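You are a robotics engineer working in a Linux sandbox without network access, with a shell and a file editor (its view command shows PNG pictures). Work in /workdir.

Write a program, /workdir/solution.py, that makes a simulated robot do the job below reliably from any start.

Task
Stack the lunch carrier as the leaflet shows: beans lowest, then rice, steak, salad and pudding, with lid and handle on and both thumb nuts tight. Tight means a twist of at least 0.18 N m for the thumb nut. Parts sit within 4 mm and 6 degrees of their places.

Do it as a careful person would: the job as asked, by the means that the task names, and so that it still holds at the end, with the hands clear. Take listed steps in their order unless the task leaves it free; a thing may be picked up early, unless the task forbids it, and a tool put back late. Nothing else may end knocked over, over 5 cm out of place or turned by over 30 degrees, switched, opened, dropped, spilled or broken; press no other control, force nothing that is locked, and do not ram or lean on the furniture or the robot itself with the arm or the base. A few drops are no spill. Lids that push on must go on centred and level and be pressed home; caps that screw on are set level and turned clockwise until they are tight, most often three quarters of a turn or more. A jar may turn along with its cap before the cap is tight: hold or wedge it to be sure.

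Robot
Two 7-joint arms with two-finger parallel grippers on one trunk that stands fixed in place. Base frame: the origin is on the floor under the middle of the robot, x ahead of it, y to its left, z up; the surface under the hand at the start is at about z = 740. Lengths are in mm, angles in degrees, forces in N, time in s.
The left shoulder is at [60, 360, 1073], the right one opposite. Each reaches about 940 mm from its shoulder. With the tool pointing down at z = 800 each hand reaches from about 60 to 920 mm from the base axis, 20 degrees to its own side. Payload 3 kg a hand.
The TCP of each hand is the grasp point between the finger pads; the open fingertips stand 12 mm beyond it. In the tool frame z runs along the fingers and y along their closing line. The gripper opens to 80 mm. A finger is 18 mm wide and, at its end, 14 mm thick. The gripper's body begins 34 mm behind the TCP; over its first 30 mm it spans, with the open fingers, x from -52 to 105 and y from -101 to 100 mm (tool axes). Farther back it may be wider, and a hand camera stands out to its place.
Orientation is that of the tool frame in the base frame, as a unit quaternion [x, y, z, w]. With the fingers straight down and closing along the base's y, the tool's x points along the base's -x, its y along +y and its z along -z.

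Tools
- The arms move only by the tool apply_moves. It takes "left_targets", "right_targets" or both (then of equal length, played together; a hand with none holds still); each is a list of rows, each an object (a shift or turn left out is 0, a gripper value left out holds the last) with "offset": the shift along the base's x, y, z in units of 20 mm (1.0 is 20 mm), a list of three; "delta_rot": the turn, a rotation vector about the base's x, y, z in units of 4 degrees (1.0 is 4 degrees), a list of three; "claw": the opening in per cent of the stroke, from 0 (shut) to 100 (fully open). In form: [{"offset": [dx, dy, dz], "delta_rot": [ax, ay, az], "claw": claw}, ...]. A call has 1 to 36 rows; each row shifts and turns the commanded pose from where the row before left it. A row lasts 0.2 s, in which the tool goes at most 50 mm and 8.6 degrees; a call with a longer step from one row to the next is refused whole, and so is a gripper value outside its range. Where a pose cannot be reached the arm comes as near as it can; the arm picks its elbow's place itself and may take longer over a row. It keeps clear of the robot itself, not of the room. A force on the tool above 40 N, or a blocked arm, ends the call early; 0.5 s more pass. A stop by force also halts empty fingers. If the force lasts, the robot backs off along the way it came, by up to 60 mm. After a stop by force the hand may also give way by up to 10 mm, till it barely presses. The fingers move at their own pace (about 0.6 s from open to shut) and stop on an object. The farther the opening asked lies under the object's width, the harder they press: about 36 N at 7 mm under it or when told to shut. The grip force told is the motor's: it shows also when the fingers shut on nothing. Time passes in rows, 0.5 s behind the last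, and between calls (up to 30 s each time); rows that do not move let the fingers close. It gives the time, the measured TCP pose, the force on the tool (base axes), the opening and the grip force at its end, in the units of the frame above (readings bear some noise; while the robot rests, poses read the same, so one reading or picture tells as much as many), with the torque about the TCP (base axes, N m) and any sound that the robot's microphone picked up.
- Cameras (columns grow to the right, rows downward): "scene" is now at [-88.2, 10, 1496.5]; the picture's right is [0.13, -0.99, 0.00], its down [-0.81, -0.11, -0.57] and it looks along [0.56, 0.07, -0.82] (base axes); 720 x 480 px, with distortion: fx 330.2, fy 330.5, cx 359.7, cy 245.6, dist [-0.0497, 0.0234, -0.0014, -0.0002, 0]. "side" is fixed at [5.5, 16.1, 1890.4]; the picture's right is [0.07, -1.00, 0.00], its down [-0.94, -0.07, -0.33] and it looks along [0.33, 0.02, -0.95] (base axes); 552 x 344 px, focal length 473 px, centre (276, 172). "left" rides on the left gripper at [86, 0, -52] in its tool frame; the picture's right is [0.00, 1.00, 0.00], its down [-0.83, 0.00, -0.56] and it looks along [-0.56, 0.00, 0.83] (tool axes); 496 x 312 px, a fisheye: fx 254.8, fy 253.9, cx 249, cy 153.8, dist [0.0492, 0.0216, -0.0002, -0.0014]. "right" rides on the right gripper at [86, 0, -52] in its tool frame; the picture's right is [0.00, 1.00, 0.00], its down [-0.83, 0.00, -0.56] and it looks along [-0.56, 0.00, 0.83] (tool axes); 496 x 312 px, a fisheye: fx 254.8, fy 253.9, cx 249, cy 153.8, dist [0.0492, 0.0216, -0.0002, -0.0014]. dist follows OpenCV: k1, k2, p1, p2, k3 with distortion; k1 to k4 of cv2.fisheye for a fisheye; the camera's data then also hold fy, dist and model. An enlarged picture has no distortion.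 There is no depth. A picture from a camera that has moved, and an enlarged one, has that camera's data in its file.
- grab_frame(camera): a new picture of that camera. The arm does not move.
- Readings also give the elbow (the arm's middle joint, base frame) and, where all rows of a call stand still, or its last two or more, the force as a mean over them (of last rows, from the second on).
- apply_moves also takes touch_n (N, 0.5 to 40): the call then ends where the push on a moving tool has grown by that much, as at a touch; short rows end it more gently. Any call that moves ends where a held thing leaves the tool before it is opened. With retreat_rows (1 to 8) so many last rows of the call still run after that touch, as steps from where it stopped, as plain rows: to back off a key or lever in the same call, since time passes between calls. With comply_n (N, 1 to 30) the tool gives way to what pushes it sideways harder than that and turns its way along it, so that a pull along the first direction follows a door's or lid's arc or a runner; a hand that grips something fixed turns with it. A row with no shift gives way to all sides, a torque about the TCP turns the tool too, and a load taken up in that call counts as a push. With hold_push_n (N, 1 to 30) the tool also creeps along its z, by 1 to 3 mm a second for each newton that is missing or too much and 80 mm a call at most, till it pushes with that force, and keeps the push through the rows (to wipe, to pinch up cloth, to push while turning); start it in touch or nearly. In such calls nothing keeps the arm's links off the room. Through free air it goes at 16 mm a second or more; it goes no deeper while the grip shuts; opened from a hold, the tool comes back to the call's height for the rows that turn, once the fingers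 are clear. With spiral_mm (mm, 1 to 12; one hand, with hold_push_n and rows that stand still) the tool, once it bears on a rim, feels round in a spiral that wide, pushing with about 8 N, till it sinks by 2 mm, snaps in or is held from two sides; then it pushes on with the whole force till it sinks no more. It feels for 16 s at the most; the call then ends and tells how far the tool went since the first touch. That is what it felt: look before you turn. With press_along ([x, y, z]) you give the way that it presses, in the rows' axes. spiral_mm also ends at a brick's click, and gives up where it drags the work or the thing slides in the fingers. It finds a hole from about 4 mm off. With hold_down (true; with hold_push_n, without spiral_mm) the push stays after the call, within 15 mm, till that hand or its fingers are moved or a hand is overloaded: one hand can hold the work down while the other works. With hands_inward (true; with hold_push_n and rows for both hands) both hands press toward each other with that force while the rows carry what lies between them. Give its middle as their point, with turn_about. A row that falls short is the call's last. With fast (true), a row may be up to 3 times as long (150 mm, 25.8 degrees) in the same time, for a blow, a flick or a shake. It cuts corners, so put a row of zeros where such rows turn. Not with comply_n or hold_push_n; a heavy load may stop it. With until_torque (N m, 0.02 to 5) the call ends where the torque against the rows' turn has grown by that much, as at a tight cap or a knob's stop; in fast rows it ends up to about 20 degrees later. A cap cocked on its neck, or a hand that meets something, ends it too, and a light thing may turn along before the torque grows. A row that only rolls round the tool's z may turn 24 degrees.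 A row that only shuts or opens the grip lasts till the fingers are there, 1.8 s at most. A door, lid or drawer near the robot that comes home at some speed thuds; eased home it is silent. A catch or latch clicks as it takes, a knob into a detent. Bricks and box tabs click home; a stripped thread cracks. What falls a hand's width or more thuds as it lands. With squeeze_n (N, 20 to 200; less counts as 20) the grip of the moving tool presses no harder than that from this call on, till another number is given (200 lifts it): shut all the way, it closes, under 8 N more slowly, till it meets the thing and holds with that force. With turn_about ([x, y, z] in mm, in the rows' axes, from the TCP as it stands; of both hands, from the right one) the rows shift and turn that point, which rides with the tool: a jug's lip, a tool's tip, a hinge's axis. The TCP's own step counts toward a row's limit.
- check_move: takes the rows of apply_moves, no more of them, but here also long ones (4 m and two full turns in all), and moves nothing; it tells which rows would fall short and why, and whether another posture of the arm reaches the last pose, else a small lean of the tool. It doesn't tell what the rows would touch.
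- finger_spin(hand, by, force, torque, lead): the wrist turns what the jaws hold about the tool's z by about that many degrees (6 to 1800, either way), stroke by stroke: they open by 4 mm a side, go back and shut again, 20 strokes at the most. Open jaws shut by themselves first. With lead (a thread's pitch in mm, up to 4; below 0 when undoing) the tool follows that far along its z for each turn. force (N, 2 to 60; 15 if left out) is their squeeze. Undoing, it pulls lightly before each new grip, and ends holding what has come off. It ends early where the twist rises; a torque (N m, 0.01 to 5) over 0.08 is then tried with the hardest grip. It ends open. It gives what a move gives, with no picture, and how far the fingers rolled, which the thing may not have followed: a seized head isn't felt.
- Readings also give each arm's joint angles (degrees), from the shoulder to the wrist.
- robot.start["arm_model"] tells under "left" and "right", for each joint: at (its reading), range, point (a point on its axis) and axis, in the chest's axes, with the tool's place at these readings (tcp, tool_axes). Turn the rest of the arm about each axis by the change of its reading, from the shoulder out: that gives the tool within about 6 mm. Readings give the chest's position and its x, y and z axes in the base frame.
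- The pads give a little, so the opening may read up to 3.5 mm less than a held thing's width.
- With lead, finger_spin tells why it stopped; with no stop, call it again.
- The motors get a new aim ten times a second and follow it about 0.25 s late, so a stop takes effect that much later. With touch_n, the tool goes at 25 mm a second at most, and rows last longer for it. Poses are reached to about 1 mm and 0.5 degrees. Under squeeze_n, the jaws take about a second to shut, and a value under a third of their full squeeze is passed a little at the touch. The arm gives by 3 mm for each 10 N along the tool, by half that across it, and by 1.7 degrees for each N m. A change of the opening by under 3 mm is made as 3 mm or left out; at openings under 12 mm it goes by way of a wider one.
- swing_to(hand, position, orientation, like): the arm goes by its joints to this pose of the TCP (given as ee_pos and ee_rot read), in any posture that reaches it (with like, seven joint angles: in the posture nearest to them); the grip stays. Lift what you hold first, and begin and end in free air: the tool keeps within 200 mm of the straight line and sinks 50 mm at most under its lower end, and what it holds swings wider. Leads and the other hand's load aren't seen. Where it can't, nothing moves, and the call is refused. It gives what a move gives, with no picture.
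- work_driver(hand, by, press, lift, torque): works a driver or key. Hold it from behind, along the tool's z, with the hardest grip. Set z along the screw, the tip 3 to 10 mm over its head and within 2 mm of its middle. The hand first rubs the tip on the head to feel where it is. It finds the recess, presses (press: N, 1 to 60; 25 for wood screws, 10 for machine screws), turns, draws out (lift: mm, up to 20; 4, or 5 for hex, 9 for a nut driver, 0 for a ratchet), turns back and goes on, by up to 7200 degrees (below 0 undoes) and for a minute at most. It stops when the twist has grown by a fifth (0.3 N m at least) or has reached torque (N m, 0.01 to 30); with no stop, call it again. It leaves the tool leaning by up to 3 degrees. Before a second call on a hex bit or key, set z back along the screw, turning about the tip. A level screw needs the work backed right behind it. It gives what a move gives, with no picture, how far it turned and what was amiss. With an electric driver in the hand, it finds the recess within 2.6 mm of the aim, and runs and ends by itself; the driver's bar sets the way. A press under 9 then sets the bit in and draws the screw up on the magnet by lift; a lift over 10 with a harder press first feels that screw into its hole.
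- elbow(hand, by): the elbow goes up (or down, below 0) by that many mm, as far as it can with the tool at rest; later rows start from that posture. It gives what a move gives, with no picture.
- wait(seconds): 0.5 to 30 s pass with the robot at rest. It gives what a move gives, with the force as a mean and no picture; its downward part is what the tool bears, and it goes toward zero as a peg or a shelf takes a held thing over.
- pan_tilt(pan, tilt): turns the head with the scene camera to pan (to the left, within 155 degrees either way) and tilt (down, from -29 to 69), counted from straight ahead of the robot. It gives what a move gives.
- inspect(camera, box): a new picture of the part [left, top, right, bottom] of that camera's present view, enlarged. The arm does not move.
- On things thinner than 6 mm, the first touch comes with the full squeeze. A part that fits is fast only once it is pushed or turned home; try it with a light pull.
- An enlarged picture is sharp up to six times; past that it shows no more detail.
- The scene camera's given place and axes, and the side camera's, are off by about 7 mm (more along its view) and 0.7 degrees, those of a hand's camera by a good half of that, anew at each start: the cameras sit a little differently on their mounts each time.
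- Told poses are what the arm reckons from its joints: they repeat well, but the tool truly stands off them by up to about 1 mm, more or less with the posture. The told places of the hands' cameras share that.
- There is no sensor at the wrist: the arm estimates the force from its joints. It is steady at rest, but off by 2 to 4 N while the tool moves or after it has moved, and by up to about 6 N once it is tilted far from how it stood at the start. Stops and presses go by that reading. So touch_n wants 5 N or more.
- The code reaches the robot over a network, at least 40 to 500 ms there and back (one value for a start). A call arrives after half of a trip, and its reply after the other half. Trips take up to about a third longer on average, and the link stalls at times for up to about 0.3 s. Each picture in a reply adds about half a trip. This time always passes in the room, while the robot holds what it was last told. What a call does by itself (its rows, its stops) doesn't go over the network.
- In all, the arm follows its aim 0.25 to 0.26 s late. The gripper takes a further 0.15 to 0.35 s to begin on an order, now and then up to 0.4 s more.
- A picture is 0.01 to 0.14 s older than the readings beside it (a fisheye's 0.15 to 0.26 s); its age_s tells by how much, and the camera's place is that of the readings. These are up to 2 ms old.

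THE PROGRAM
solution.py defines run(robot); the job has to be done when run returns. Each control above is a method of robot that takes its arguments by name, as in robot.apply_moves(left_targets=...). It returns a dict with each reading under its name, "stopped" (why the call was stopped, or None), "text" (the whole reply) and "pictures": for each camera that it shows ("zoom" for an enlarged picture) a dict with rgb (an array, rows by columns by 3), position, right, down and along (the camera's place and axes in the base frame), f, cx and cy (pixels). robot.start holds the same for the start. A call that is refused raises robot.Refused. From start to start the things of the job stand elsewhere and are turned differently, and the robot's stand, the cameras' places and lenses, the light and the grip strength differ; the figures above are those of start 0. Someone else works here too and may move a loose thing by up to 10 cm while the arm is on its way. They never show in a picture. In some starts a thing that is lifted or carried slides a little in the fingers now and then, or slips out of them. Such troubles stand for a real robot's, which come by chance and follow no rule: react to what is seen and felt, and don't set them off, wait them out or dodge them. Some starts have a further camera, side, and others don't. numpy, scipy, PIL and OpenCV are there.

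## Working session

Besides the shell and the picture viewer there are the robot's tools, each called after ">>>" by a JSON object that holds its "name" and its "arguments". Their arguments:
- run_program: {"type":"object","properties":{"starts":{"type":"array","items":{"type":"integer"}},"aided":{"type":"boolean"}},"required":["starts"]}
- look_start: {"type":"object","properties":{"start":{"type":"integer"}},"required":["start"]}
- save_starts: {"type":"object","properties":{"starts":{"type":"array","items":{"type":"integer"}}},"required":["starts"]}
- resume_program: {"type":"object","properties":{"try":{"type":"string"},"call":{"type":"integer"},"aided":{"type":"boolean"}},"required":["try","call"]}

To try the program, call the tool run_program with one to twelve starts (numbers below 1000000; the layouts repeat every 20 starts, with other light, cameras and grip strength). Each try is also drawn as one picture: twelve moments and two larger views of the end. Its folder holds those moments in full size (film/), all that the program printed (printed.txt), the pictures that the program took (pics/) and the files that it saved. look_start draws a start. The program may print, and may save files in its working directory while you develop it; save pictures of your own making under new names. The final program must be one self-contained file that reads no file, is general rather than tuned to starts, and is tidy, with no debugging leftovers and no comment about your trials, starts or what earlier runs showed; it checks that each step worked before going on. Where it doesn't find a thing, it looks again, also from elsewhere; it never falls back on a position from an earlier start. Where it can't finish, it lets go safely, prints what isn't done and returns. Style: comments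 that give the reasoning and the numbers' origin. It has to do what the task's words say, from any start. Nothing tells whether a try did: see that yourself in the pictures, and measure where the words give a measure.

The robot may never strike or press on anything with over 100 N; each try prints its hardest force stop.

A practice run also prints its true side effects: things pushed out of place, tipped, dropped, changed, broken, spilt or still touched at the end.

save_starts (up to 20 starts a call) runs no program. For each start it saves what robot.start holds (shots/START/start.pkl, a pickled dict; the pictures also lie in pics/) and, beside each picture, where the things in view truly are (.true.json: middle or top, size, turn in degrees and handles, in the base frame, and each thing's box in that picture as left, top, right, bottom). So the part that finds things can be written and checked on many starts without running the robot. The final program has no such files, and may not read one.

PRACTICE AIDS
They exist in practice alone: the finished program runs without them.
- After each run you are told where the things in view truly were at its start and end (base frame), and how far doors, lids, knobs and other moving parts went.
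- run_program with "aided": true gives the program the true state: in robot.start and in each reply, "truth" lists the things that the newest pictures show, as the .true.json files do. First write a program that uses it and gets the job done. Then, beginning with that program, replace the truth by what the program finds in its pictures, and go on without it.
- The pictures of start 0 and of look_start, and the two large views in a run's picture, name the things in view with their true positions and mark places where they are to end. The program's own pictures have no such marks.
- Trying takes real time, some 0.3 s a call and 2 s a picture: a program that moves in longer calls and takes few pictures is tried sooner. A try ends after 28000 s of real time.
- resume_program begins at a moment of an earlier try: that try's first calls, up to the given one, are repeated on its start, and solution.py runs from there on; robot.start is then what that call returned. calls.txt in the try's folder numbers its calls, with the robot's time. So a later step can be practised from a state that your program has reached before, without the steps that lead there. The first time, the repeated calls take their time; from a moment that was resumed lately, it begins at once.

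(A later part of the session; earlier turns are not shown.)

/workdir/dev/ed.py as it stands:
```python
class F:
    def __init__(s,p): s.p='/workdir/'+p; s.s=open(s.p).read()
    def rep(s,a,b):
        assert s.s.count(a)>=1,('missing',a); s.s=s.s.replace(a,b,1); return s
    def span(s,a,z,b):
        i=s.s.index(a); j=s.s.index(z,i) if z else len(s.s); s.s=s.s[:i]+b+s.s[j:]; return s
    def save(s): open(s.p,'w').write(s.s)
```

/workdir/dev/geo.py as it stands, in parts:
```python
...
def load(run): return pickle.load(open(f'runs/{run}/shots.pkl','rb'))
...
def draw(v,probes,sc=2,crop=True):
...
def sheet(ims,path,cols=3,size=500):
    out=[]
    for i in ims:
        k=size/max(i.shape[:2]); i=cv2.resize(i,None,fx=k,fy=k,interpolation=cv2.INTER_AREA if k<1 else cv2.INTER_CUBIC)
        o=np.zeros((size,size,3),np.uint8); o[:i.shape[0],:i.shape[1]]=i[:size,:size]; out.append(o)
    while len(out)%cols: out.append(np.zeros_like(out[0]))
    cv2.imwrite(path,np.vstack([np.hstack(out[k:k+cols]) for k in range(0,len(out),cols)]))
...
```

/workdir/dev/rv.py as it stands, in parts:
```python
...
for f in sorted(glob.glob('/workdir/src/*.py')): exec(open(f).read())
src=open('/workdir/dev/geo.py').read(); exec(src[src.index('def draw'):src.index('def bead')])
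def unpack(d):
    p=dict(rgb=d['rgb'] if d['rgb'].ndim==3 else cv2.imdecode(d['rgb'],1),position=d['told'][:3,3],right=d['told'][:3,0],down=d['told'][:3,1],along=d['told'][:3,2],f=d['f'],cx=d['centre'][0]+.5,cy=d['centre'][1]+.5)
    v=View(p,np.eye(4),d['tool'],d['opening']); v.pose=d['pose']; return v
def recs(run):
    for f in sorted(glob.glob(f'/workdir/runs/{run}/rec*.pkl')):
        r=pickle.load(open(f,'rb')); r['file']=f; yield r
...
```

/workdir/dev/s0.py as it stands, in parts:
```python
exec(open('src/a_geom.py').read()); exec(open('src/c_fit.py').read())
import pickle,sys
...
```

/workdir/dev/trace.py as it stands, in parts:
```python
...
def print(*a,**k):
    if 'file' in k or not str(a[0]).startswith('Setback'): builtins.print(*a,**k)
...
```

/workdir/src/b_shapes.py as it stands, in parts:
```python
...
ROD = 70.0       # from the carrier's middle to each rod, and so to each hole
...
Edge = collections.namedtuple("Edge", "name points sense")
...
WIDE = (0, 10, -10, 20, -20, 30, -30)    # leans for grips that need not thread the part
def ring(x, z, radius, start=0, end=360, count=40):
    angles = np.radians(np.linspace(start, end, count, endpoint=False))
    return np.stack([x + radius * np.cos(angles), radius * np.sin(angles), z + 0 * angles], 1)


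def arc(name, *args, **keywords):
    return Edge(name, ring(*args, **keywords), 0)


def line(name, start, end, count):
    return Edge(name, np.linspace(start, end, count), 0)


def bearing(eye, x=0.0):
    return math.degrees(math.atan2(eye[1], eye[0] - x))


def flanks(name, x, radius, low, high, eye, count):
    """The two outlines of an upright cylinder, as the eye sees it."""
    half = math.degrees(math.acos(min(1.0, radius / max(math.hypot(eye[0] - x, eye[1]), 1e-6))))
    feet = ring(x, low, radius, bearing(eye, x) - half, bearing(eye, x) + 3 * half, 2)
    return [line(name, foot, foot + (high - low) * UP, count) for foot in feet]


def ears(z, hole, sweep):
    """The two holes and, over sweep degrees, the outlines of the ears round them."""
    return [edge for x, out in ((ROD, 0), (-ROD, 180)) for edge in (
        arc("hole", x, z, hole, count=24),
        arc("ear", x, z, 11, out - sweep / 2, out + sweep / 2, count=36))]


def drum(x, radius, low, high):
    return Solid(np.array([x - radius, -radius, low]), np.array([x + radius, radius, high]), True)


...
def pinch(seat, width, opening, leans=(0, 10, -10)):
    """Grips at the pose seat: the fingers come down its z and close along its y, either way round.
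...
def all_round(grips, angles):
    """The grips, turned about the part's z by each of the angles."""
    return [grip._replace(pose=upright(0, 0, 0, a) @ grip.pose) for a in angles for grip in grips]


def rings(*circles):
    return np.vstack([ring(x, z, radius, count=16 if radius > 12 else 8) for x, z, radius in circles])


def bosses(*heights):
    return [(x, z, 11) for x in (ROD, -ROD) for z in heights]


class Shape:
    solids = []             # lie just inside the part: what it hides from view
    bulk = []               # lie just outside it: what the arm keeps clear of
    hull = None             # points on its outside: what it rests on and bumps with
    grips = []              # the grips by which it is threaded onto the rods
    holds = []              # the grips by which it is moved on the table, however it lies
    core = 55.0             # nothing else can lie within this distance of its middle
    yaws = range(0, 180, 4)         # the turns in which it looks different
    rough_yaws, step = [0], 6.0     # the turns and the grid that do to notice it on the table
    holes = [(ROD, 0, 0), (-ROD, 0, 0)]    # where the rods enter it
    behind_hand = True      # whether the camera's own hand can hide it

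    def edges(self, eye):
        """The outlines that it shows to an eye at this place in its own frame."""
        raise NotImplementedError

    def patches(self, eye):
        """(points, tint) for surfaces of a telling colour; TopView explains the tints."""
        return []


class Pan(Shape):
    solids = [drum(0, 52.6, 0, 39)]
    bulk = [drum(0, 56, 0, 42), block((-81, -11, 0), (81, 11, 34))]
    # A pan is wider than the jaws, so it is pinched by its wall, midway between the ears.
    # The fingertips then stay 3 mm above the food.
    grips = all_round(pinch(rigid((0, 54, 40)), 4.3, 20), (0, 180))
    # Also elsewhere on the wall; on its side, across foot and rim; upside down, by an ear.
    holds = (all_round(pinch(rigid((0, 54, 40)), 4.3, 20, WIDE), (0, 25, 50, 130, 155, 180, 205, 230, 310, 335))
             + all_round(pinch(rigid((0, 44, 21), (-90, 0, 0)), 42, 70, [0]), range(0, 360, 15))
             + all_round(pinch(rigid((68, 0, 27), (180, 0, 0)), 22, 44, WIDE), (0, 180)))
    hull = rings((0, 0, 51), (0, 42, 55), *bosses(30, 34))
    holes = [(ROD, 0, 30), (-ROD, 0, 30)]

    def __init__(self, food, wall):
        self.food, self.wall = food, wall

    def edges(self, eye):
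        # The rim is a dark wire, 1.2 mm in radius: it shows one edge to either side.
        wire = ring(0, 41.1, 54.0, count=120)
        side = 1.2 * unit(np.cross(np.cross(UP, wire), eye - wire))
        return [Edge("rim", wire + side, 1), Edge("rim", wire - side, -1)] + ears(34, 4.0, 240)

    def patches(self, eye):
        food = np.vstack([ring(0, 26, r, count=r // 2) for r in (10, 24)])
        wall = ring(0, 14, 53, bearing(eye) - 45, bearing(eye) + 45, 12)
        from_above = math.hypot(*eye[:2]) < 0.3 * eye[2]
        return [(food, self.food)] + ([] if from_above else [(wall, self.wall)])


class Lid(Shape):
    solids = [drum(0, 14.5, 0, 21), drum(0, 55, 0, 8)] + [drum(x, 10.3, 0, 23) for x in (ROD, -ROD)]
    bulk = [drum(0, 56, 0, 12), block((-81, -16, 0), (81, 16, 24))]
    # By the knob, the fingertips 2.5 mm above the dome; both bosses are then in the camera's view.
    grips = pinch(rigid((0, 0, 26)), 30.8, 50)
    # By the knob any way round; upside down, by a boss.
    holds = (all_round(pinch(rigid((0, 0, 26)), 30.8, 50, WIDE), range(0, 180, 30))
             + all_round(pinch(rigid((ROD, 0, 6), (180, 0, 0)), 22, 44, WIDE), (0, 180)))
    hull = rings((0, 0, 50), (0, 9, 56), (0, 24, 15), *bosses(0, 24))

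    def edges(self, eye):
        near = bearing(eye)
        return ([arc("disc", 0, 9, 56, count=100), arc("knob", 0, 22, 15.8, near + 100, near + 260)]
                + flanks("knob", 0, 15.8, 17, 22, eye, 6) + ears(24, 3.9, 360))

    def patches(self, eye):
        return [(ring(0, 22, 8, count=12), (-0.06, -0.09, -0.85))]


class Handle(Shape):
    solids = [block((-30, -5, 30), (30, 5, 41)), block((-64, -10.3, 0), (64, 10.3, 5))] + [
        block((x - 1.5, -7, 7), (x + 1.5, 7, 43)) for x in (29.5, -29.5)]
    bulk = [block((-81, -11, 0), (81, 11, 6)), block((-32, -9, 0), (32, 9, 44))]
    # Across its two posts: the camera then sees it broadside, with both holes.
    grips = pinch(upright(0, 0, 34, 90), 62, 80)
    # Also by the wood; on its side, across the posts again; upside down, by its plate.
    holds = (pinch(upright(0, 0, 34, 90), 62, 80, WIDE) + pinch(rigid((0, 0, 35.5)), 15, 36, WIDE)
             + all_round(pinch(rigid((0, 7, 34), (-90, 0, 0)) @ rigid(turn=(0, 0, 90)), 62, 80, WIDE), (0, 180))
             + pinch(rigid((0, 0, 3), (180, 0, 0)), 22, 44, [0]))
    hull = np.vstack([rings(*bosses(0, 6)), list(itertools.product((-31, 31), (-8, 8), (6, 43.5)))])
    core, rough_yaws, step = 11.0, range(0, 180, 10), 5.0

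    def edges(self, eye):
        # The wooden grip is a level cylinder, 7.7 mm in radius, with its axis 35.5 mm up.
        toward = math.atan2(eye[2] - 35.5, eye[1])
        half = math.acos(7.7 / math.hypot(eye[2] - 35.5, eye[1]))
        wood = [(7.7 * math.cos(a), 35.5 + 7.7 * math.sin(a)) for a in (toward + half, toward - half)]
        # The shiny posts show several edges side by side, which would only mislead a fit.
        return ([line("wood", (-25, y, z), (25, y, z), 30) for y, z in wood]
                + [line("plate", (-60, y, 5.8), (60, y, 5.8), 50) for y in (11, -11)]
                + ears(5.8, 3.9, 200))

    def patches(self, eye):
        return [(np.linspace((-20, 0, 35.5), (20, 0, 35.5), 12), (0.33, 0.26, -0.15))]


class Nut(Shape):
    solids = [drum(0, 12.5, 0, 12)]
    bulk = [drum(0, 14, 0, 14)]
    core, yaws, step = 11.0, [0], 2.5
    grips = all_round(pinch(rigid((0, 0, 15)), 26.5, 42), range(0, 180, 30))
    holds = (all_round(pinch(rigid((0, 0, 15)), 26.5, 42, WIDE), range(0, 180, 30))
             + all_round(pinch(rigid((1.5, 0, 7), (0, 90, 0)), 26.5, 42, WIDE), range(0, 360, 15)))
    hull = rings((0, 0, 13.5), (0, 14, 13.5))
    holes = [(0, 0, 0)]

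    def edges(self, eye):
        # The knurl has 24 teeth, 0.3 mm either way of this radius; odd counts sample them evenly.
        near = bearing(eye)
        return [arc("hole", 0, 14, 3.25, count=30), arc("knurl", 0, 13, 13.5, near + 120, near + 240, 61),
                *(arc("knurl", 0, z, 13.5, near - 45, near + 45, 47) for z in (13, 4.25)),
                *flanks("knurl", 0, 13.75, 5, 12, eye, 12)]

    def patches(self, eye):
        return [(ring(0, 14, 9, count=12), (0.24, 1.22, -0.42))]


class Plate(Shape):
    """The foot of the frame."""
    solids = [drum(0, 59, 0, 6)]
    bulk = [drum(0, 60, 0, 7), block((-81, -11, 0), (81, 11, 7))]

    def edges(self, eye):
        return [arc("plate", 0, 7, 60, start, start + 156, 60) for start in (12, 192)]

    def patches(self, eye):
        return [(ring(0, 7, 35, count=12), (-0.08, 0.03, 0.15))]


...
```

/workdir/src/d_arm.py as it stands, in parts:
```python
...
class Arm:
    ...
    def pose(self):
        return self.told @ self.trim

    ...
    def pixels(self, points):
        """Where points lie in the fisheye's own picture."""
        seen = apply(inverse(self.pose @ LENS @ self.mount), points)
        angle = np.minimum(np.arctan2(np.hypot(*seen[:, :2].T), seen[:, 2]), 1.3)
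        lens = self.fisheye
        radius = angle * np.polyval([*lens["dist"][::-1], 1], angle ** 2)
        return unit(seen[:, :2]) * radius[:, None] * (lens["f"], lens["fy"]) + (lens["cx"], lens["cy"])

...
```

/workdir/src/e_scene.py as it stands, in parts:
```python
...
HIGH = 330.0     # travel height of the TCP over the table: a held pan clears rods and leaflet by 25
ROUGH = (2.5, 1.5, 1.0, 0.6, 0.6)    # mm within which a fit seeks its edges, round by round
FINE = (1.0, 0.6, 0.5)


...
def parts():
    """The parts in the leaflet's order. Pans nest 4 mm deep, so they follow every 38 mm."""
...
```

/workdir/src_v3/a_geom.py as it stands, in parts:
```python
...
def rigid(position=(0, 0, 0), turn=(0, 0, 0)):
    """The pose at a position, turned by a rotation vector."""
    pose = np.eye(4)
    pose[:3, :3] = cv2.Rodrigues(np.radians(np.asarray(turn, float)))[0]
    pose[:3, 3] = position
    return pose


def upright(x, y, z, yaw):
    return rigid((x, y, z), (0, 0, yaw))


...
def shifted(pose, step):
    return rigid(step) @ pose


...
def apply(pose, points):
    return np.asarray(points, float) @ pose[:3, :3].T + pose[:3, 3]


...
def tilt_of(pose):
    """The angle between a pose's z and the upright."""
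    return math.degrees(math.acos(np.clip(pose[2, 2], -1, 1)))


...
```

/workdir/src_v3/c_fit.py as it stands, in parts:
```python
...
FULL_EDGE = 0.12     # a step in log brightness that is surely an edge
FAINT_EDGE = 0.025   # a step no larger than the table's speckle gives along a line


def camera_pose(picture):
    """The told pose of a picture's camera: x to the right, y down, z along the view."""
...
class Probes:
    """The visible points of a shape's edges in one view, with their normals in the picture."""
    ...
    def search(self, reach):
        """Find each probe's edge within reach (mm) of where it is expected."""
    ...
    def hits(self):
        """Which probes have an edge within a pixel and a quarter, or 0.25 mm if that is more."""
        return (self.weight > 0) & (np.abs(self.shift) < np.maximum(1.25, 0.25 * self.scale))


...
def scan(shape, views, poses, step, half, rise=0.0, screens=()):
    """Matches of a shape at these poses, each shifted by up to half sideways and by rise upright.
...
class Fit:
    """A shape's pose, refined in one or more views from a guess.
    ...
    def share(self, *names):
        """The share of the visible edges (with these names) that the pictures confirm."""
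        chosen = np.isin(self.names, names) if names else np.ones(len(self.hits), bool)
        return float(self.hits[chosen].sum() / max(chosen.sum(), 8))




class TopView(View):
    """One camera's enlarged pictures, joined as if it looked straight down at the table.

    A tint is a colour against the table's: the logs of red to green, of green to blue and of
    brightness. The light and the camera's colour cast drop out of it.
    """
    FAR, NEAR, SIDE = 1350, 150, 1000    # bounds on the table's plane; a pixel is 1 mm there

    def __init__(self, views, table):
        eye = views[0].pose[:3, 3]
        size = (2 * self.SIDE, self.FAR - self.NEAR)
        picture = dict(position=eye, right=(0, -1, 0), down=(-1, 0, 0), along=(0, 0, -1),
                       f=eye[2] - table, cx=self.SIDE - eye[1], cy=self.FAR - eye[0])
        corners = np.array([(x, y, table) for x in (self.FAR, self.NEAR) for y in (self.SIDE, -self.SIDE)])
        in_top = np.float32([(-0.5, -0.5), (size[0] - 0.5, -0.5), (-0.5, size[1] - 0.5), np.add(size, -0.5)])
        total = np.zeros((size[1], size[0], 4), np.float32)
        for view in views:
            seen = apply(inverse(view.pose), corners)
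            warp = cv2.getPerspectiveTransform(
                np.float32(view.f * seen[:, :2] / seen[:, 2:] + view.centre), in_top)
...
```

```bash
cd /workdir && cat > dev/d3.py <<'E'
from rv import *
ims=[]
d=pickle.load(open('/workdir/runs/024_start16/drop2.pkl','rb'))
def crop(v,c,r):
    q=v.pixels(c); k=v.f/np.linalg.norm(v.pose[:3,3]-c); h=int(r*k); x,y=int(q[0]),int(q[1])
    return v.rgb[max(y-h,0):y+h,max(x-h,0):x+h,::-1].astype(np.uint8).copy()
for v in d['views']: ims.append(crop(unpack(v),np.array(d['t']['centre']),20))
for run in ('023_start15','023_start5','023_start22','023_start21'):
    for r in recs(run):
        if 'nut' in r.get('name','') and r['what'] in('located','held'):
            T=min([t for t in r['truth'] if t['name']=='thumb nut'],key=lambda t:np.linalg.norm(t['centre']-r['pose'][:3,3]))
            if T['tilt']>30:
                print(run,r['file'][-10:],r['call'],r['what'],T['tilt'],round(r['share'],2))
                if len(ims)<12: ims.append(crop(unpack(r['views'][0]),apply(r['pose'],(0,0,7)),20))
sheet(ims,'/workdir/pics/m.png',4,330)
E
cd dev; python3 d3.py; sed -n '/^35[0-9] /,/^37[5-9] /p' ../runs/023_start12/trace.txt | cut -c1-170 | head -14; sed -n '364,372p' ../runs/023_start12/calls.txt | cut -c1-300
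```

```text
023_start15 rec103.pkl 462 located 180 0.87
023_start15 rec104.pkl 464 located 180 0.89
023_start15 rec105.pkl 468 held 180 0.77
023_start15 rec107.pkl 475 held 177 0.64
023_start15 rec108.pkl 477 held 173 0.79
023_start15 rec109.pkl 480 held 176 0.82
023_start15 rec110.pkl 482 held 175 0.75
023_start15 rec111.pkl 485 held 176 0.75
023_start15 rec112.pkl 487 held 173 0.8
023_start15 rec113.pkl 490 held 176 0.77
023_start15 rec114.pkl 492 held 176 0.77
023_start15 rec115.pkl 495 held 176 0.81
023_start15 rec116.pkl 498 held 176 0.77
023_start15 rec117.pkl 501 held 176 0.81
023_start15 rec118.pkl 504 held 176 0.79
023_start15 rec119.pkl 507 held 176 0.78
023_start15 rec120.pkl 510 held 176 0.76
023_start15 rec121.pkl 513 held 176 0.78
023_start15 rec124.pkl 545 located 180 0.87
023_start15 rec125.pkl 547 located 180 0.89
023_start15 rec126.pkl 551 held 180 0.7
023_start15 rec128.pkl 558 held 177 0.69
023_start15 rec129.pkl 560 held 177 0.66
023_start15 rec130.pkl 562 held 176 0.68
023_start15 rec147.pkl 625 held 180 0.96
023_start15 rec148.pkl 627 held 180 0.95
023_start15 rec149.pkl 630 held 180 0.95
023_start15 rec150.pkl 633 held 180 0.96
023_start15 rec151.pkl 636 held 180 0.91
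023_start15 rec152.pkl 639 held 180 0.95
023_start15 rec153.pkl 642 held 180 0.91
023_start15 rec154.pkl 645 held 180 0.93
023_start15 rec155.pkl 648 held 180 0.9
023_start5 rec125.pkl 558 located 180 0.83
023_start5 rec126.pkl 560 located 180 0.86
023_start5 rec127.pkl 564 held 180 0.7
023_start5 rec129.pkl 571 held 179 0.64
023_start5 rec130.pkl 574 held 178 0.7
023_start5 rec131.pkl 576 held 174 0.67
023_start5 rec135.pkl 604 located 180 0.05
023_start22 rec100.pkl 439 located 180 0.8
023_start22 rec101.pkl 441 located 180 0.87
023_start22 rec102.pkl 445 held 180 0.71
023_start22 rec104.pkl 454 held 176 0.74
023_start22 rec105.pkl 456 held 176 0.78
023_start22 rec106.pkl 459 held 176 0.74
023_start22 rec107.pkl 461 held 176 0.79
023_start22 rec108.pkl 464 held 177 0.76
023_start22 rec109.pkl 466 held 177 0.68
023_start22 rec110.pkl 468 held 176 0.74
023_start22 rec122.pkl 521 held 180 0.98
023_start22 rec123.pkl 523 held 180 0.99
023_start22 rec124.pkl 526 held 180 0.96
023_start22 rec125.pkl 529 held 180 0.96
023_start22 rec126.pkl 532 held 180 0.96
023_start22 rec127.pkl 535 held 180 0.97
023_start22 rec128.pkl 538 held 180 0.97
023_start22 rec129.pkl 541 held 180 0.98
023_start22 rec130.pkl 544 held 180 0.97
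023_start22 rec138.pkl 587 held 180 0.96
023_start22 rec139.pkl 589 held 180 0.95
023_start22 rec140.pkl 592 held 180 0.97
023_start22 rec141.pkl 595 held 180 0.97
023_start22 rec142.pkl 598 held 180 0.96
023_start22 rec143.pkl 601 held 180 0.96
023_start22 rec144.pkl 604 held 180 0.98
023_start22 rec145.pkl 607 held 180 0.98
023_start22 rec146.pkl 610 held 180 0.97
023_start21 rec125.pkl 551 located 90 0.36
023_start21 rec128.pkl 576 located 90 0.42
023_start21 rec131.pkl 600 located 90 0.39
351 t569.3 held l handle share 0.80 hole 0.96 err [-0.9, -0.1, -0.3] 0.1 tilt 0.5/1 slid [0.05, -0.05, -0.04, -0.0, -0.08, -0.09]
351 t569.3 lowered l F [0.6, -0.4, 0.5] T -0.03 w 61.8 g 42.4 z 992.1 yaw 61 off 0.25
354 t572.5 seated l handle share 0.69 hole 0.88 err [-1.5, -0.2, -0.7] 0.3 tilt 0.3/0 shift [-0.37, -0.05, 0.4]
354 t572.5 checkpoint  
354 t572.5 plan l first thumb nut strain 1.22 lean 0 
359 t580.9 stack l frame share 0.73 hole 0.68 err [0.0, 0.3, -1.0] -0.3 tilt 0.4/0 
362 t584.0 rod l frame share 0.99 hole 1.00  off [-0.65, -1.31, 0.53]
362 t584.0 rods l err [-0.3, -0.2, -0.9] -0.3 tilt 0.0/0 
   ! 366 t591.6 apply_moves  ['left hand out of reach, approached as far as the arm can: row 2 (row 2: the arm would meet the other arm; short by 17.0 mm and 0.0 degrees)
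367 t591.6 located l first thumb nut share 0.96 hole 1.00 err [-1.0, -0.3, -0.8]  tilt 0.0/0 
   ! 368 t593.0 apply_moves  ['left hand out of reach, approached as far as the arm can: row 1 (row 1: the arm would meet the other arm; short by 29.0 mm and 0.0 degrees)
369 t593.0 located l first thumb nut share 0.95 hole 1.00 err [-1.0, -0.2, -0.8]  tilt 0.0/0 
   ! 370 t594.4 apply_moves  ['left hand out of reach, approached as far as the arm can: row 1 (row 1: the arm would meet the other arm; short by 4.0 mm and 0.0 degrees)'
   ! 371 t595.3 apply_moves  ['left hand out of reach, approached as far as the arm can: row 1 (row 1: the arm would meet the other arm; short by 5.0 mm and 0.0 degrees)'
364 588.3 s swing_to
365 590.4 s apply_moves
366 591.6 s apply_moves
367 591.9 s inspect
368 593.0 s apply_moves
369 593.2 s inspect
370 594.4 s apply_moves
371 595.3 s apply_moves
372 597.2 s apply_moves
```

View /workdir/pics/m.png

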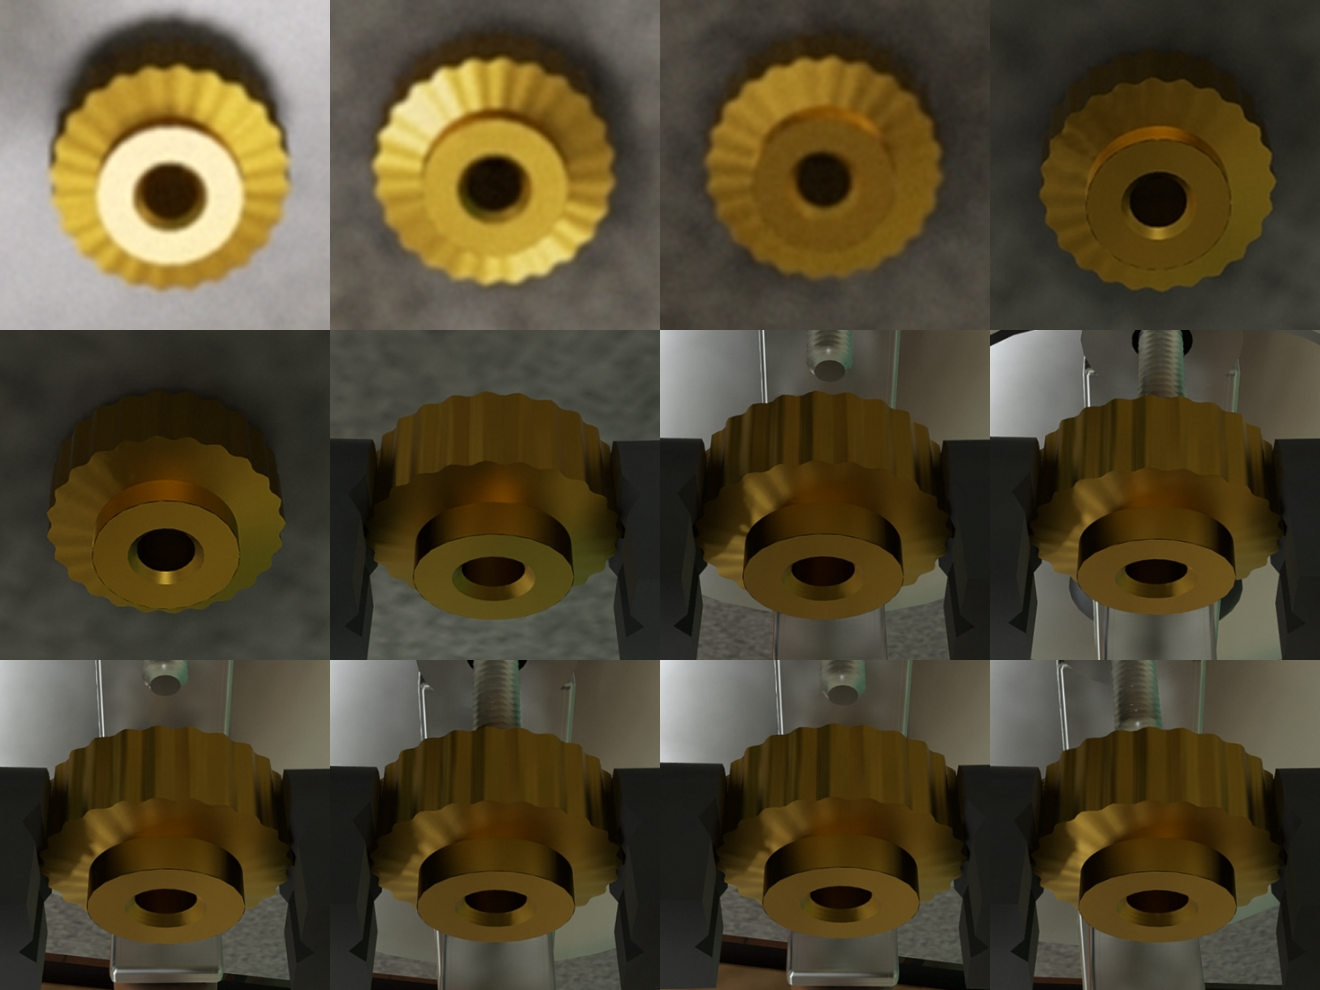

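```bash
cd /workdir && cp -r src src_v4 && cat > /tmp/e1.py <<'E'
import sys; sys.path.insert(0,'/workdir/dev')
from ed import F
f=F('src/b_shapes.py')
f.rep('''def flanks(name''','''def elevation(eye):
    return math.degrees(math.atan2(eye[2], math.hypot(*eye[:2])))


def flanks(name''')
f.rep('''    behind_hand = True      # whether the camera's own hand can hide it
''','''    behind_hand = True      # whether the camera's own hand can hide it
    rests = [(0, 0, 0)]     # the turns from upright in which it can lie on the bare table
    leanings = []           # further turns, for when it has fallen against something
''')
f.rep('''        """(points, tint) for surfaces of a telling colour; TopView explains the tints."""
        return []
''','''        """(points, tint) for surfaces of a telling colour; TopView explains the tints."""
        return []

    def lying(self, turn):
        """Its pose at a turn from upright, resting on the origin with its middle over it."""
        hull = apply(rigid(turn=turn), self.hull)
        return rigid((*-hull[:, :2].mean(0), -hull[:, 2].min()), turn)

    def middle(self, pose):
        return apply(pose, self.hull.mean(0))
''')
f.span('''    # Also elsewhere on the wall;''','''    hull = rings((0, 0, 51)''','''    # Also elsewhere on the wall and, when it lies on its side, across foot and rim.
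    holds = (all_round(pinch(rigid((0, 54, 40)), 4.3, 20, WIDE), (0, 25, 50, 130, 155, 180, 205, 230, 310, 335))
             + all_round(pinch(rigid((0, 46, 21), (-90, 0, 0)), 42, 70, [0]), range(0, 360, 15)))
''')
f.rep('''    holes = [(ROD, 0, 30), (-ROD, 0, 30)]
''','''    holes = [(ROD, 0, 30), (-ROD, 0, 30)]
    rests, leanings = [(0, 0, 0), (87, 0, 0)], [(tilt, 0, 0) for tilt in (15, 30, 45)]
''')
f.rep('''        return [Edge("rim", wire + side, 1), Edge("rim", wire - side, -1)] + ears(34, 4.0, 240)
''','''        edges = [Edge("rim", wire + side, 1), Edge("rim", wire - side, -1)] + ears(34, 4.0, 240)
        if elevation(eye) < 20:
            edges += [arc("foot", 0, 4, 53, count=120), *flanks("wall", 0, 53, 6, 28, eye, 20)]
        return edges
''')
f.rep('''        from_above = math.hypot(*eye[:2]) < 0.3 * eye[2]
        return [(food, self.food)] + ([] if from_above else [(wall, self.wall)])
''','''        return [(food, self.food)] * (elevation(eye) > 20) + [(wall, self.wall)] * (elevation(eye) < 73)
''')
f.rep('''    hull = rings((0, 0, 50), (0, 9, 56), (0, 24, 15), *bosses(0, 24))
''','''    hull = rings((0, 0, 50), (0, 9, 56), (0, 24, 15), *bosses(0, 24))
    rests, leanings = [(0, 0, 0), (180, 0, 0)], [(tilt, 0, 0) for tilt in (15, 30, 45, 160)]
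''')
f.rep('''        near = bearing(eye)
        return ([arc("disc", 0, 9, 56''','''        near = bearing(eye)
        if eye[2] < 0:
            return [arc("disc", 0, 8, 56, count=100)] + ears(0, 3.9, 360)
        return ([arc("disc", 0, 9, 56''')
f.rep('''        return [(ring(0, 22, 8, count=12), (-0.06, -0.09, -0.85))]''','''        return [(ring(0, 22, 8, count=12), (-0.06, -0.09, -0.85))] * (elevation(eye) > 0)''')
f.span('''    # Also by the wood; on its side''','''    hull = np.vstack([rings(*bosses(0, 6))''','''    # Also by the wood and, when it lies on its side, across the posts again.
    holds = (pinch(upright(0, 0, 34, 90), 62, 80, WIDE) + pinch(rigid((0, 0, 35.5)), 15, 36, WIDE)
             + all_round(pinch(rigid((0, 7, 34), (-90, 0, 0)) @ rigid(turn=(0, 0, 90)), 62, 80, WIDE), (0, 180)))
''')
f.rep('''    core, rough_yaws, step = 11.0, range(0, 180, 10), 5.0
''','''    core, rough_yaws, step = 11.0, range(0, 180, 10), 5.0
    rests = [(0, 0, 0), (95, 0, 0)]
    leanings = [(roll, pitch, 0) for roll, pitch in ((0, 12), (30, 0), (60, 0), (120, 0), (90, 14))]
''')
f.rep('''                + [line("plate", (-60, y, 5.8), (60, y, 5.8), 50) for y in (11, -11)]
                + ears(5.8, 3.9, 200))''','''                + [line("plate", (-60, y, 5.8), (60, y, 5.8), 50) for y in (11, -11)]
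                + [line("plate", (-60, y, 0), (60, y, 0), 50) for y in (11, -11) if elevation(eye) < 20]
                + ears(5.8 * (eye[2] > 0), 3.9, 200))''')
f.span('''class Nut(Shape):''','''class Plate(Shape):''','''class Nut(Shape):
    """A knurled disc on a narrow hub, which has to be at the bottom."""
    solids = [drum(0, 12.5, 5, 12), drum(0, 7.5, 0.5, 5)]
    bulk = [drum(0, 14, 0, 14)]
    core, yaws, step = 11.0, [0], 2.5
    grips = all_round(pinch(rigid((0, 0, 15)), 25.5, 42), range(0, 180, 30))
    # Also upside down and on its side. There the fingers keep toward its top, so that its hub
    # stands out past their tips when they turn it over.
    holds = (all_round(pinch(rigid((0, 0, 15)), 25.5, 42, WIDE)
                       + pinch(rigid((0, 0, -1), (180, 0, 0)), 25.5, 42, WIDE), range(0, 180, 15))
             + all_round(pinch(rigid((4, 0, 12), (0, 90, 0)), 25.5, 42, WIDE), range(0, 360, 15)))
    hull = rings((0, 0, 13), (0, 14, 13))
    holes = [(0, 0, 0)]
    rests = [(0, 0, 0), (90, 0, 0), (180, 0, 0)]

    def edges(self, eye):
        # The knurl has 24 teeth, 0.3 mm either way of this radius; odd counts sample them evenly.
        near = bearing(eye)
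        edges = [arc("hole", 0, 14, 3.25, count=30), *flanks("knurl", 0, 13.75, 5, 12, eye, 12),
                 arc("knurl", 0, 13 if eye[2] > 0 else 4.25, 13.5, near + 120, near + 240, 61),
                 *(arc("knurl", 0, z, 13.5, near - 45, near + 45, 47) for z in (13, 4.25))]
        return edges + [arc("hub", 0, 0, HUB, count=90)] * (elevation(eye) < 20)

    def patches(self, eye):
        return [(ring(0, 14 * (eye[2] > 0), 9, count=12) if abs(elevation(eye)) > 25
                 else ring(0, 9, 13, bearing(eye) - 40, bearing(eye) + 40, 12), (0.24, 1.22, -0.42))]


HUB=8.1
''')
f.save()
E
python3 /tmp/e1.py && cat > dev/d4.py <<'E'
from rv import *
import time
d=pickle.load(open('/workdir/runs/024_start16/drop2.pkl','rb')); V=[unpack(v) for v in d['views']]; N=Nut(); c=d['t']['centre']
for HUB in (7.7,7.9,8.1,8.3):
    g=upright(*c[:2],d['table'],0)@N.lying((180,0,0)); g=scan(N,V,[g],1,4,2)[0][1]; f=Fit(N,V,g,(3,3,3,3,3,0),ROUGH); print(HUB,f.share(),f.share('hub'),f.share('knurl'),f.pose[:3,3],tilt_of(f.pose))
HUB=8.0
for run in ('023_start15','023_start5','023_start22','023_start21','023_start8','023_start23','023_start24'):
    for r in recs(run):
        if 'nut' in r.get('name','') and r['what'] in('located',):
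            T=min([t for t in r['truth'] if t['name']=='thumb nut'],key=lambda t:np.linalg.norm(t['centre']-r['pose'][:3,3]))
            V=[unpack(r['views'][0])]; out=[]
            for rest in N.rests:
                P=[upright(*T['centre'][:2],739.3,a)@N.lying(rest) for a in (range(0,360,15) if rest[0]==90 else [0])]
                f=Fit(N,V,scan(N,V,P,1,4)[0][1],(3,3,1,.3,.3,5),ROUGH,pivot=rigid(T['centre'])); out.append(f'{f.share():.2f}/{f.share("hub"):.2f}')
            print(run,r['call'],T['tilt'],out)
E
cd dev; python3 d4.py
```

```text
7.7 0.7125154894671624 0.6148148148148148 0.7616387337057728 [ 250.44532856 -140.82675443  752.86954498] 179.07197003936434
7.9 0.7125154894671624 0.6148148148148148 0.7616387337057728 [ 250.44532856 -140.82675443  752.86954498] 179.07197003936434
8.1 0.7125154894671624 0.6148148148148148 0.7616387337057728 [ 250.44532856 -140.82675443  752.86954498] 179.07197003936434
8.3 0.7125154894671624 0.6148148148148148 0.7616387337057728 [ 250.44532856 -140.82675443  752.86954498] 179.07197003936434
023_start15 45 0 ['0.95/0.00', '0.48/0.00', '0.65/0.24']
023_start15 47 0 ['0.99/0.00', '0.54/0.00', '0.73/0.23']
023_start15 426 0 ['0.94/0.00', '0.28/0.00', '0.53/0.21']
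023_start15 428 0 ['0.96/0.00', '0.56/0.00', '0.68/0.17']
023_start15 462 180 ['0.87/0.00', '0.33/0.00', '0.87/0.66']
023_start15 464 180 ['0.88/0.00', '0.48/0.00', '0.93/0.84']
023_start15 545 180 ['0.87/0.00', '0.28/0.00', '0.93/0.84']
023_start15 547 180 ['0.89/0.00', '0.51/0.00', '0.97/0.93']
023_start15 590 0 ['0.89/0.00', '0.37/0.37', '0.58/0.18']
023_start15 592 0 ['0.92/0.00', '0.54/0.00', '0.71/0.31']
023_start5 332 0 ['0.94/0.00', '0.25/0.00', '0.58/0.17']
023_start5 334 0 ['0.98/0.00', '0.49/0.00', '0.70/0.23']
023_start5 365 0 ['0.92/0.00', '0.39/0.00', '0.56/0.32']
023_start5 367 0 ['0.95/0.00', '0.54/0.00', '0.75/0.44']
023_start5 525 0 ['0.98/0.00', '0.44/0.00', '0.68/0.34']
023_start5 527 0 ['0.99/0.00', '0.43/0.00', '0.73/0.30']
023_start5 558 180 ['0.80/0.00', '0.39/0.00', '0.94/0.94']
023_start5 560 180 ['0.85/0.00', '0.31/0.00', '0.99/1.00']
023_start5 604 180 ['0.00/0.00', '0.00/0.00', '0.00/0.00']
023_start22 378 0 ['0.94/0.00', '0.40/0.00', '0.65/0.29']
023_start22 380 0 ['0.96/0.00', '0.51/0.41', '0.80/0.48']
023_start22 403 0 ['0.86/0.00', '0.33/0.40', '0.54/0.13']
023_start22 405 0 ['0.82/0.00', '0.45/0.39', '0.57/0.18']
023_start22 439 180 ['0.80/0.00', '0.39/0.00', '0.87/0.80']
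023_start22 441 180 ['0.87/0.00', '0.41/0.00', '0.88/0.74']
023_start22 497 0 ['0.87/0.00', '0.40/0.00', '0.56/0.20']
023_start22 499 0 ['0.99/0.00', '0.58/0.00', '0.73/0.20']
023_start22 571 0 ['0.95/0.00', '0.34/0.00', '0.51/0.11']
023_start22 573 0 ['0.99/0.00', '0.48/0.00', '0.83/0.57']
023_start21 359 0 ['0.85/0.00', '0.26/0.00', '0.52/0.23']
023_start21 361 0 ['0.95/0.00', '0.42/0.00', '0.63/0.04']
023_start21 390 0 ['0.85/0.00', '0.26/0.00', '0.46/0.02']
023_start21 392 0 ['0.92/0.00', '0.42/0.00', '0.59/0.03']
023_start21 551 90 ['0.41/0.00', '0.95/0.00', '0.41/0.56']
023_start21 576 90 ['0.43/0.00', '0.95/0.00', '0.46/0.59']
023_start21 600 90 ['0.37/0.00', '0.96/0.00', '0.47/0.53']
023_start8 47 0 ['0.85/0.00', '0.37/0.41', '0.43/0.08']
023_start8 49 0 ['0.75/0.00', '0.38/0.39', '0.51/0.03']
023_start8 336 0 ['0.94/0.00', '0.30/0.05', '0.63/0.34']
023_start8 338 0 ['0.97/0.00', '0.54/0.00', '0.70/0.22']
023_start8 497 0 ['0.98/0.00', '0.48/0.00', '0.72/0.62']
023_start8 499 0 ['0.96/0.00', '0.55/0.61', '0.77/0.40']
023_start23 354 0 ['0.92/0.00', '0.42/0.00', '0.53/0.23']
023_start23 356 0 ['0.95/0.00', '0.56/0.00', '0.69/0.21']
023_start23 514 0 ['0.88/0.00', '0.46/0.00', '0.58/0.21']
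023_start23 516 0 ['0.96/0.00', '0.49/0.00', '0.75/0.38']
023_start24 316 0 ['0.92/0.00', '0.34/0.29', '0.51/0.12']
023_start24 318 0 ['0.95/0.00', '0.48/0.00', '0.71/0.28']
023_start24 480 0 ['0.95/0.00', '0.38/0.00', '0.67/0.34']
023_start24 482 0 ['0.95/0.00', '0.44/0.00', '0.74/0.30']
```

```bash
cd /workdir && cat > /tmp/e2.py <<'E'
import sys; sys.path.insert(0,'/workdir/dev')
from ed import F
f=F('src/b_shapes.py')
f.rep('''        return edges + [arc("hub", 0, 0, HUB, count=90)] * (elevation(eye) < 20)
''','''        hub = [arc("hub", 0, 0, 8.0, count=90), arc("hub", 0, 3.3, 8.0, near - 60, near + 60, 30)]
        return edges + hub * (elevation(eye) < 15)
''').rep('''HUB=8.1
''','').save()
f=F('src/c_fit.py')
f.rep('''        return float(self.hits[chosen].sum() / max(chosen.sum(), 8))



''','''        return float(self.hits[chosen].sum() / max(chosen.sum(), 8))

    def evidence(self):
        """Ranks rival fits: each confirmed point counts for one, and each missing one for 1.5 against."""
        return self.hits.sum() - 1.5 * (~self.hits).sum()


def tumbled(shape, views, place, turns, rise):
    """Fits of a shape that lies near a place, at any of these turns from upright and any heading."""
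    fits = []
    for turn in turns:
        pose = shape.lying(turn)
        headings = shape.yaws if abs(pose[2, 2]) > 0.999 else range(0, 360, 12)
        poses = [rigid(place, (0, 0, heading)) @ pose for heading in headings]
        for _, pose in scan(shape, views, poses, 0.7 * shape.step, 7 * shape.step + 10, rise)[:2]:
            # Then its turn about its own axis, if that was left open, and its tilt.
            spins = [rigid(turn=(0, 0, yaw)) for yaw in shape.yaws] if shape.core == Shape.core else [np.eye(4)]
            tilts = [rigid(turn=(x, y, 0)) for x in (-6, 0, 6) for y in (-6, 0, 6)]
            for changes in (spins, tilts):
                pose = scan(shape, views, [pose @ change for change in changes], 1.5, 4.5, 4.5)[0][1]
            fits.append(Fit(shape, views, pose, (5, 5, 5, 5, 5, 5), (3.5, *ROUGH)))
    return fits

''').rep('''FAINT_EDGE = 0.025   # a step no larger than the table's speckle gives along a line
''','''FAINT_EDGE = 0.025   # a step no larger than the table's speckle gives along a line
ROUGH = (2.5, 1.5, 1.0, 0.6, 0.6)    # mm within which a fit seeks its edges, round by round
FINE = (1.0, 0.6, 0.5)
''').save()
F('src/e_scene.py').rep('''ROUGH = (2.5, 1.5, 1.0, 0.6, 0.6)    # mm within which a fit seeks its edges, round by round
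FINE = (1.0, 0.6, 0.5)
''','').save()
E
python3 /tmp/e2.py && cat > dev/d5.py <<'E'
from rv import *
import time
P={p.name:p for p in parts()}; rng=np.random.default_rng(0); ims=[]
for f in sorted(glob.glob('/workdir/runs/024_*/drop*.pkl')):
    d=pickle.load(open(f,'rb')); t=d['t']
    if t['centre'][2]<700 or (len(sys.argv)>1 and sys.argv[1] not in d['name']): continue
    V=[unpack(v) for v in d['views']]; sh=P[d['name']].shape; place=np.array([*t['centre'][:2],d['table']+15])+[*rng.uniform(-12,12,2),0]
    t0=time.time(); fits=tumbled(sh,V,place,sh.rests+sh.leanings,18); best=sorted(fits,key=Fit.evidence)[::-1]
    print(f[18:-4],d['name'],t['centre'],t['tilt'],f'{time.time()-t0:.0f}s',' | '.join(f'{b.share():.2f} e{b.evidence():.0f} tilt {tilt_of(b.pose):.0f} d{np.linalg.norm(sh.middle(b.pose)-t["centre"]):.0f}' for b in best[:4]),flush=True)
E
cd dev; python3 d5.py
```

```text
start0/drop1 first thumb nut [432.0, -205.0, 747.0] 0 18s 0.70 e164 tilt 2 d3 | 0.54 e-146 tilt 179 d2 | 0.41 e-326 tilt 83 d7 | 0.32 e-440 tilt 9 d32
start0/drop2 handle [342.0, -316.0, 762.0] 0 45s 0.82 e428 tilt 0 d16 | 0.81 e415 tilt 0 d16 | 0.50 e-197 tilt 26 d13 | 0.42 e-344 tilt 1 d43
start0/drop3 rice pan [420.0, 136.0, 761.0] 0 36s 0.65 e135 tilt 0 d4 | 0.63 e80 tilt 1 d4 | 0.20 e-650 tilt 6 d92 | 0.20 e-674 tilt 15 d81
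start16/drop1 first thumb nut [360.0, 96.0, 747.0] 0 17s 0.94 e534 tilt 0 d1 | 0.66 e134 tilt 179 d2 | 0.39 e-330 tilt 11 d37 | 0.42 e-360 tilt 82 d4
start16/drop2 second thumb nut [251.0, -141.0, 747.0] 180 15s 0.71 e167 tilt 2 d4 | 0.63 e70 tilt 174 d2 | 0.38 e-350 tilt 11 d34 | 0.36 e-466 tilt 99 d55
start16/drop3 handle [458.0, -31.0, 762.0] 0 37s 0.96 e692 tilt 0 d15 | 0.51 e-164 tilt 12 d6 | 0.48 e-247 tilt 39 d19 | 0.48 e-284 tilt 67 d16
start16/drop4 pudding pan [483.0, 265.0, 765.0] 4 34s 0.78 e478 tilt 4 d4 | 0.78 e478 tilt 4 d4 | 0.23 e-686 tilt 37 d84 | 0.21 e-727 tilt 16 d75
start16/drop5 salad pan [255.0, 584.0, 761.0] 0 32s 0.75 e410 tilt 0 d5 | 0.75 e408 tilt 0 d5 | 0.30 e-742 tilt 78 d32 | 0.32 e-748 tilt 20 d14
start16/drop6 rice pan [504.0, 198.0, 793.0] 35 29s 0.95 e935 tilt 35 d4 | 0.35 e-662 tilt 45 d5 | 0.32 e-733 tilt 5 d62 | 0.31 e-763 tilt 14 d61
start19/drop1 first thumb nut [349.0, -231.0, 747.0] 0 15s 0.95 e550 tilt 1 d1 | 0.68 e177 tilt 179 d2 | 0.46 e-242 tilt 78 d4 | 0.47 e-265 tilt 79 d4
start19/drop3 handle [375.0, -3.0, 750.0] 95 32s 0.65 e114 tilt 100 d16 | 0.59 e-25 tilt 108 d18 | 0.56 e-92 tilt 97 d17 | 0.45 e-297 tilt 42 d21
start19/drop4 lid [318.0, -37.0, 767.0] 18 26s 0.98 e763 tilt 18 d2 | 0.59 e-16 tilt 169 d9 | 0.57 e-40 tilt 171 d15 | 0.56 e-48 tilt 166 d10
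start19/drop5 pudding pan [474.0, 359.0, 766.0] 6 25s 0.88 e742 tilt 6 d4 | 0.87 e728 tilt 6 d4 | 0.19 e-680 tilt 9 d90 | 0.33 e-730 tilt 23 d12
start19/drop7 rice pan [334.0, 234.0, 783.0] 31 24s 0.91 e828 tilt 31 d6 | 0.91 e825 tilt 31 d6 | 0.30 e-774 tilt 20 d84 | 0.32 e-839 tilt 94 d53
start9/drop1 first thumb nut [603.0, -182.0, 747.0] 0 13s 0.81 e337 tilt 1 d2 | 0.57 e-60 tilt 179 d2 | 0.40 e-376 tilt 83 d6 | 0.35 e-386 tilt 11 d34
start9/drop2 second thumb nut [743.0, -393.0, 758.0] 0 13s 0.95 e550 tilt 1 d1 | 0.71 e247 tilt 179 d3 | 0.54 e-126 tilt 96 d30 | 0.48 e-196 tilt 6 d35
start9/drop4 pudding pan [487.0, 313.0, 782.0] 29 25s 0.87 e740 tilt 29 d5 | 0.20 e-740 tilt 36 d74 | 0.32 e-755 tilt 38 d9 | 0.24 e-894 tilt 19 d62
start9/drop5 salad pan [435.0, 488.0, 761.0] 0 26s 0.79 e505 tilt 0 d5 | 0.79 e500 tilt 0 d5 | 0.28 e-609 tilt 84 d60 | 0.32 e-762 tilt 29 d13
start9/drop6 rice pan [508.0, -206.0, 761.0] 0 26s 0.80 e528 tilt 0 d4 | 0.79 e525 tilt 0 d4 | 0.19 e-742 tilt 31 d80 | 0.28 e-748 tilt 89 d20
```

```bash
cd /workdir && cat > /tmp/e3.py <<'E'
import sys; sys.path.insert(0,'/workdir/dev')
from ed import F
f=F('src/b_shapes.py')
f.span('''    def lying(self, turn):''','''

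class Pan(''','''    def middle(self, pose):
        return apply(pose, (self.hull.min(0) + self.hull.max(0)) / 2)

    def lying(self, turn):
        """Its pose at a turn from upright, resting on the origin with its middle over it."""
        pose = rigid(turn=turn)
        return shifted(pose, (*-self.middle(pose)[:2], -apply(pose, self.hull)[:, 2].min()))
''').save()
E
python3 /tmp/e3.py && cat > dev/d6.py <<'E'
from rv import *
ims=[]
for f,sh,rest in (('start19/drop3',Handle(),[(95,0,0)]),('start16/drop2',Nut(),[(180,0,0)]),('start0/drop1',Nut(),[(0,0,0)])):
    d=pickle.load(open(f'/workdir/runs/024_{f}.pkl','rb')); t=d['t']; V=[unpack(v) for v in d['views']]
    b=max(tumbled(sh,V,np.array([*t['centre'][:2],d['table']]),rest,5),key=Fit.evidence); print(f,b.share(),tilt_of(b.pose),sh.middle(b.pose)-t['centre'])
    for v in V:
        g=Fit(sh,[v],b.pose,(1,1,1,.3,.3,.3),FINE); print(round(g.share(),2),np.round((g.pose-b.pose)[:3,3],2))
        ims.append(draw(v,[Probes(sh,v,g.pose).search(.6)],sc=4))
sheet(ims,'/workdir/pics/m.png',3,520)
E
cd dev; python3 d6.py
```

```text
start19/drop3 0.6470588235294118 80.02394057021986 [ 25.78400351 -29.49606577   3.44554916]
0.57 [-0.19  0.02 -0.2 ]
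0.75 [ 0.08 -0.15 -0.12]
0.57 [0.14 0.35 0.16]
start16/drop2 0.7268673355629878 177.9809190836057 [-0.56811926 -0.03302159 -1.51920295]
0.76 [0.06 0.04 0.65]
0.79 [0.54 0.28 0.53]
0.84 [-0.32 -0.21  0.43]
start0/drop1 0.7033492822966507 1.4977511340603311 [-0.70940817 -1.47113543 -2.19718369]
0.94 [0.3  0.23 0.52]
0.89 [-0.64  0.38  0.23]
0.97 [-0.09 -0.75  0.38]
```

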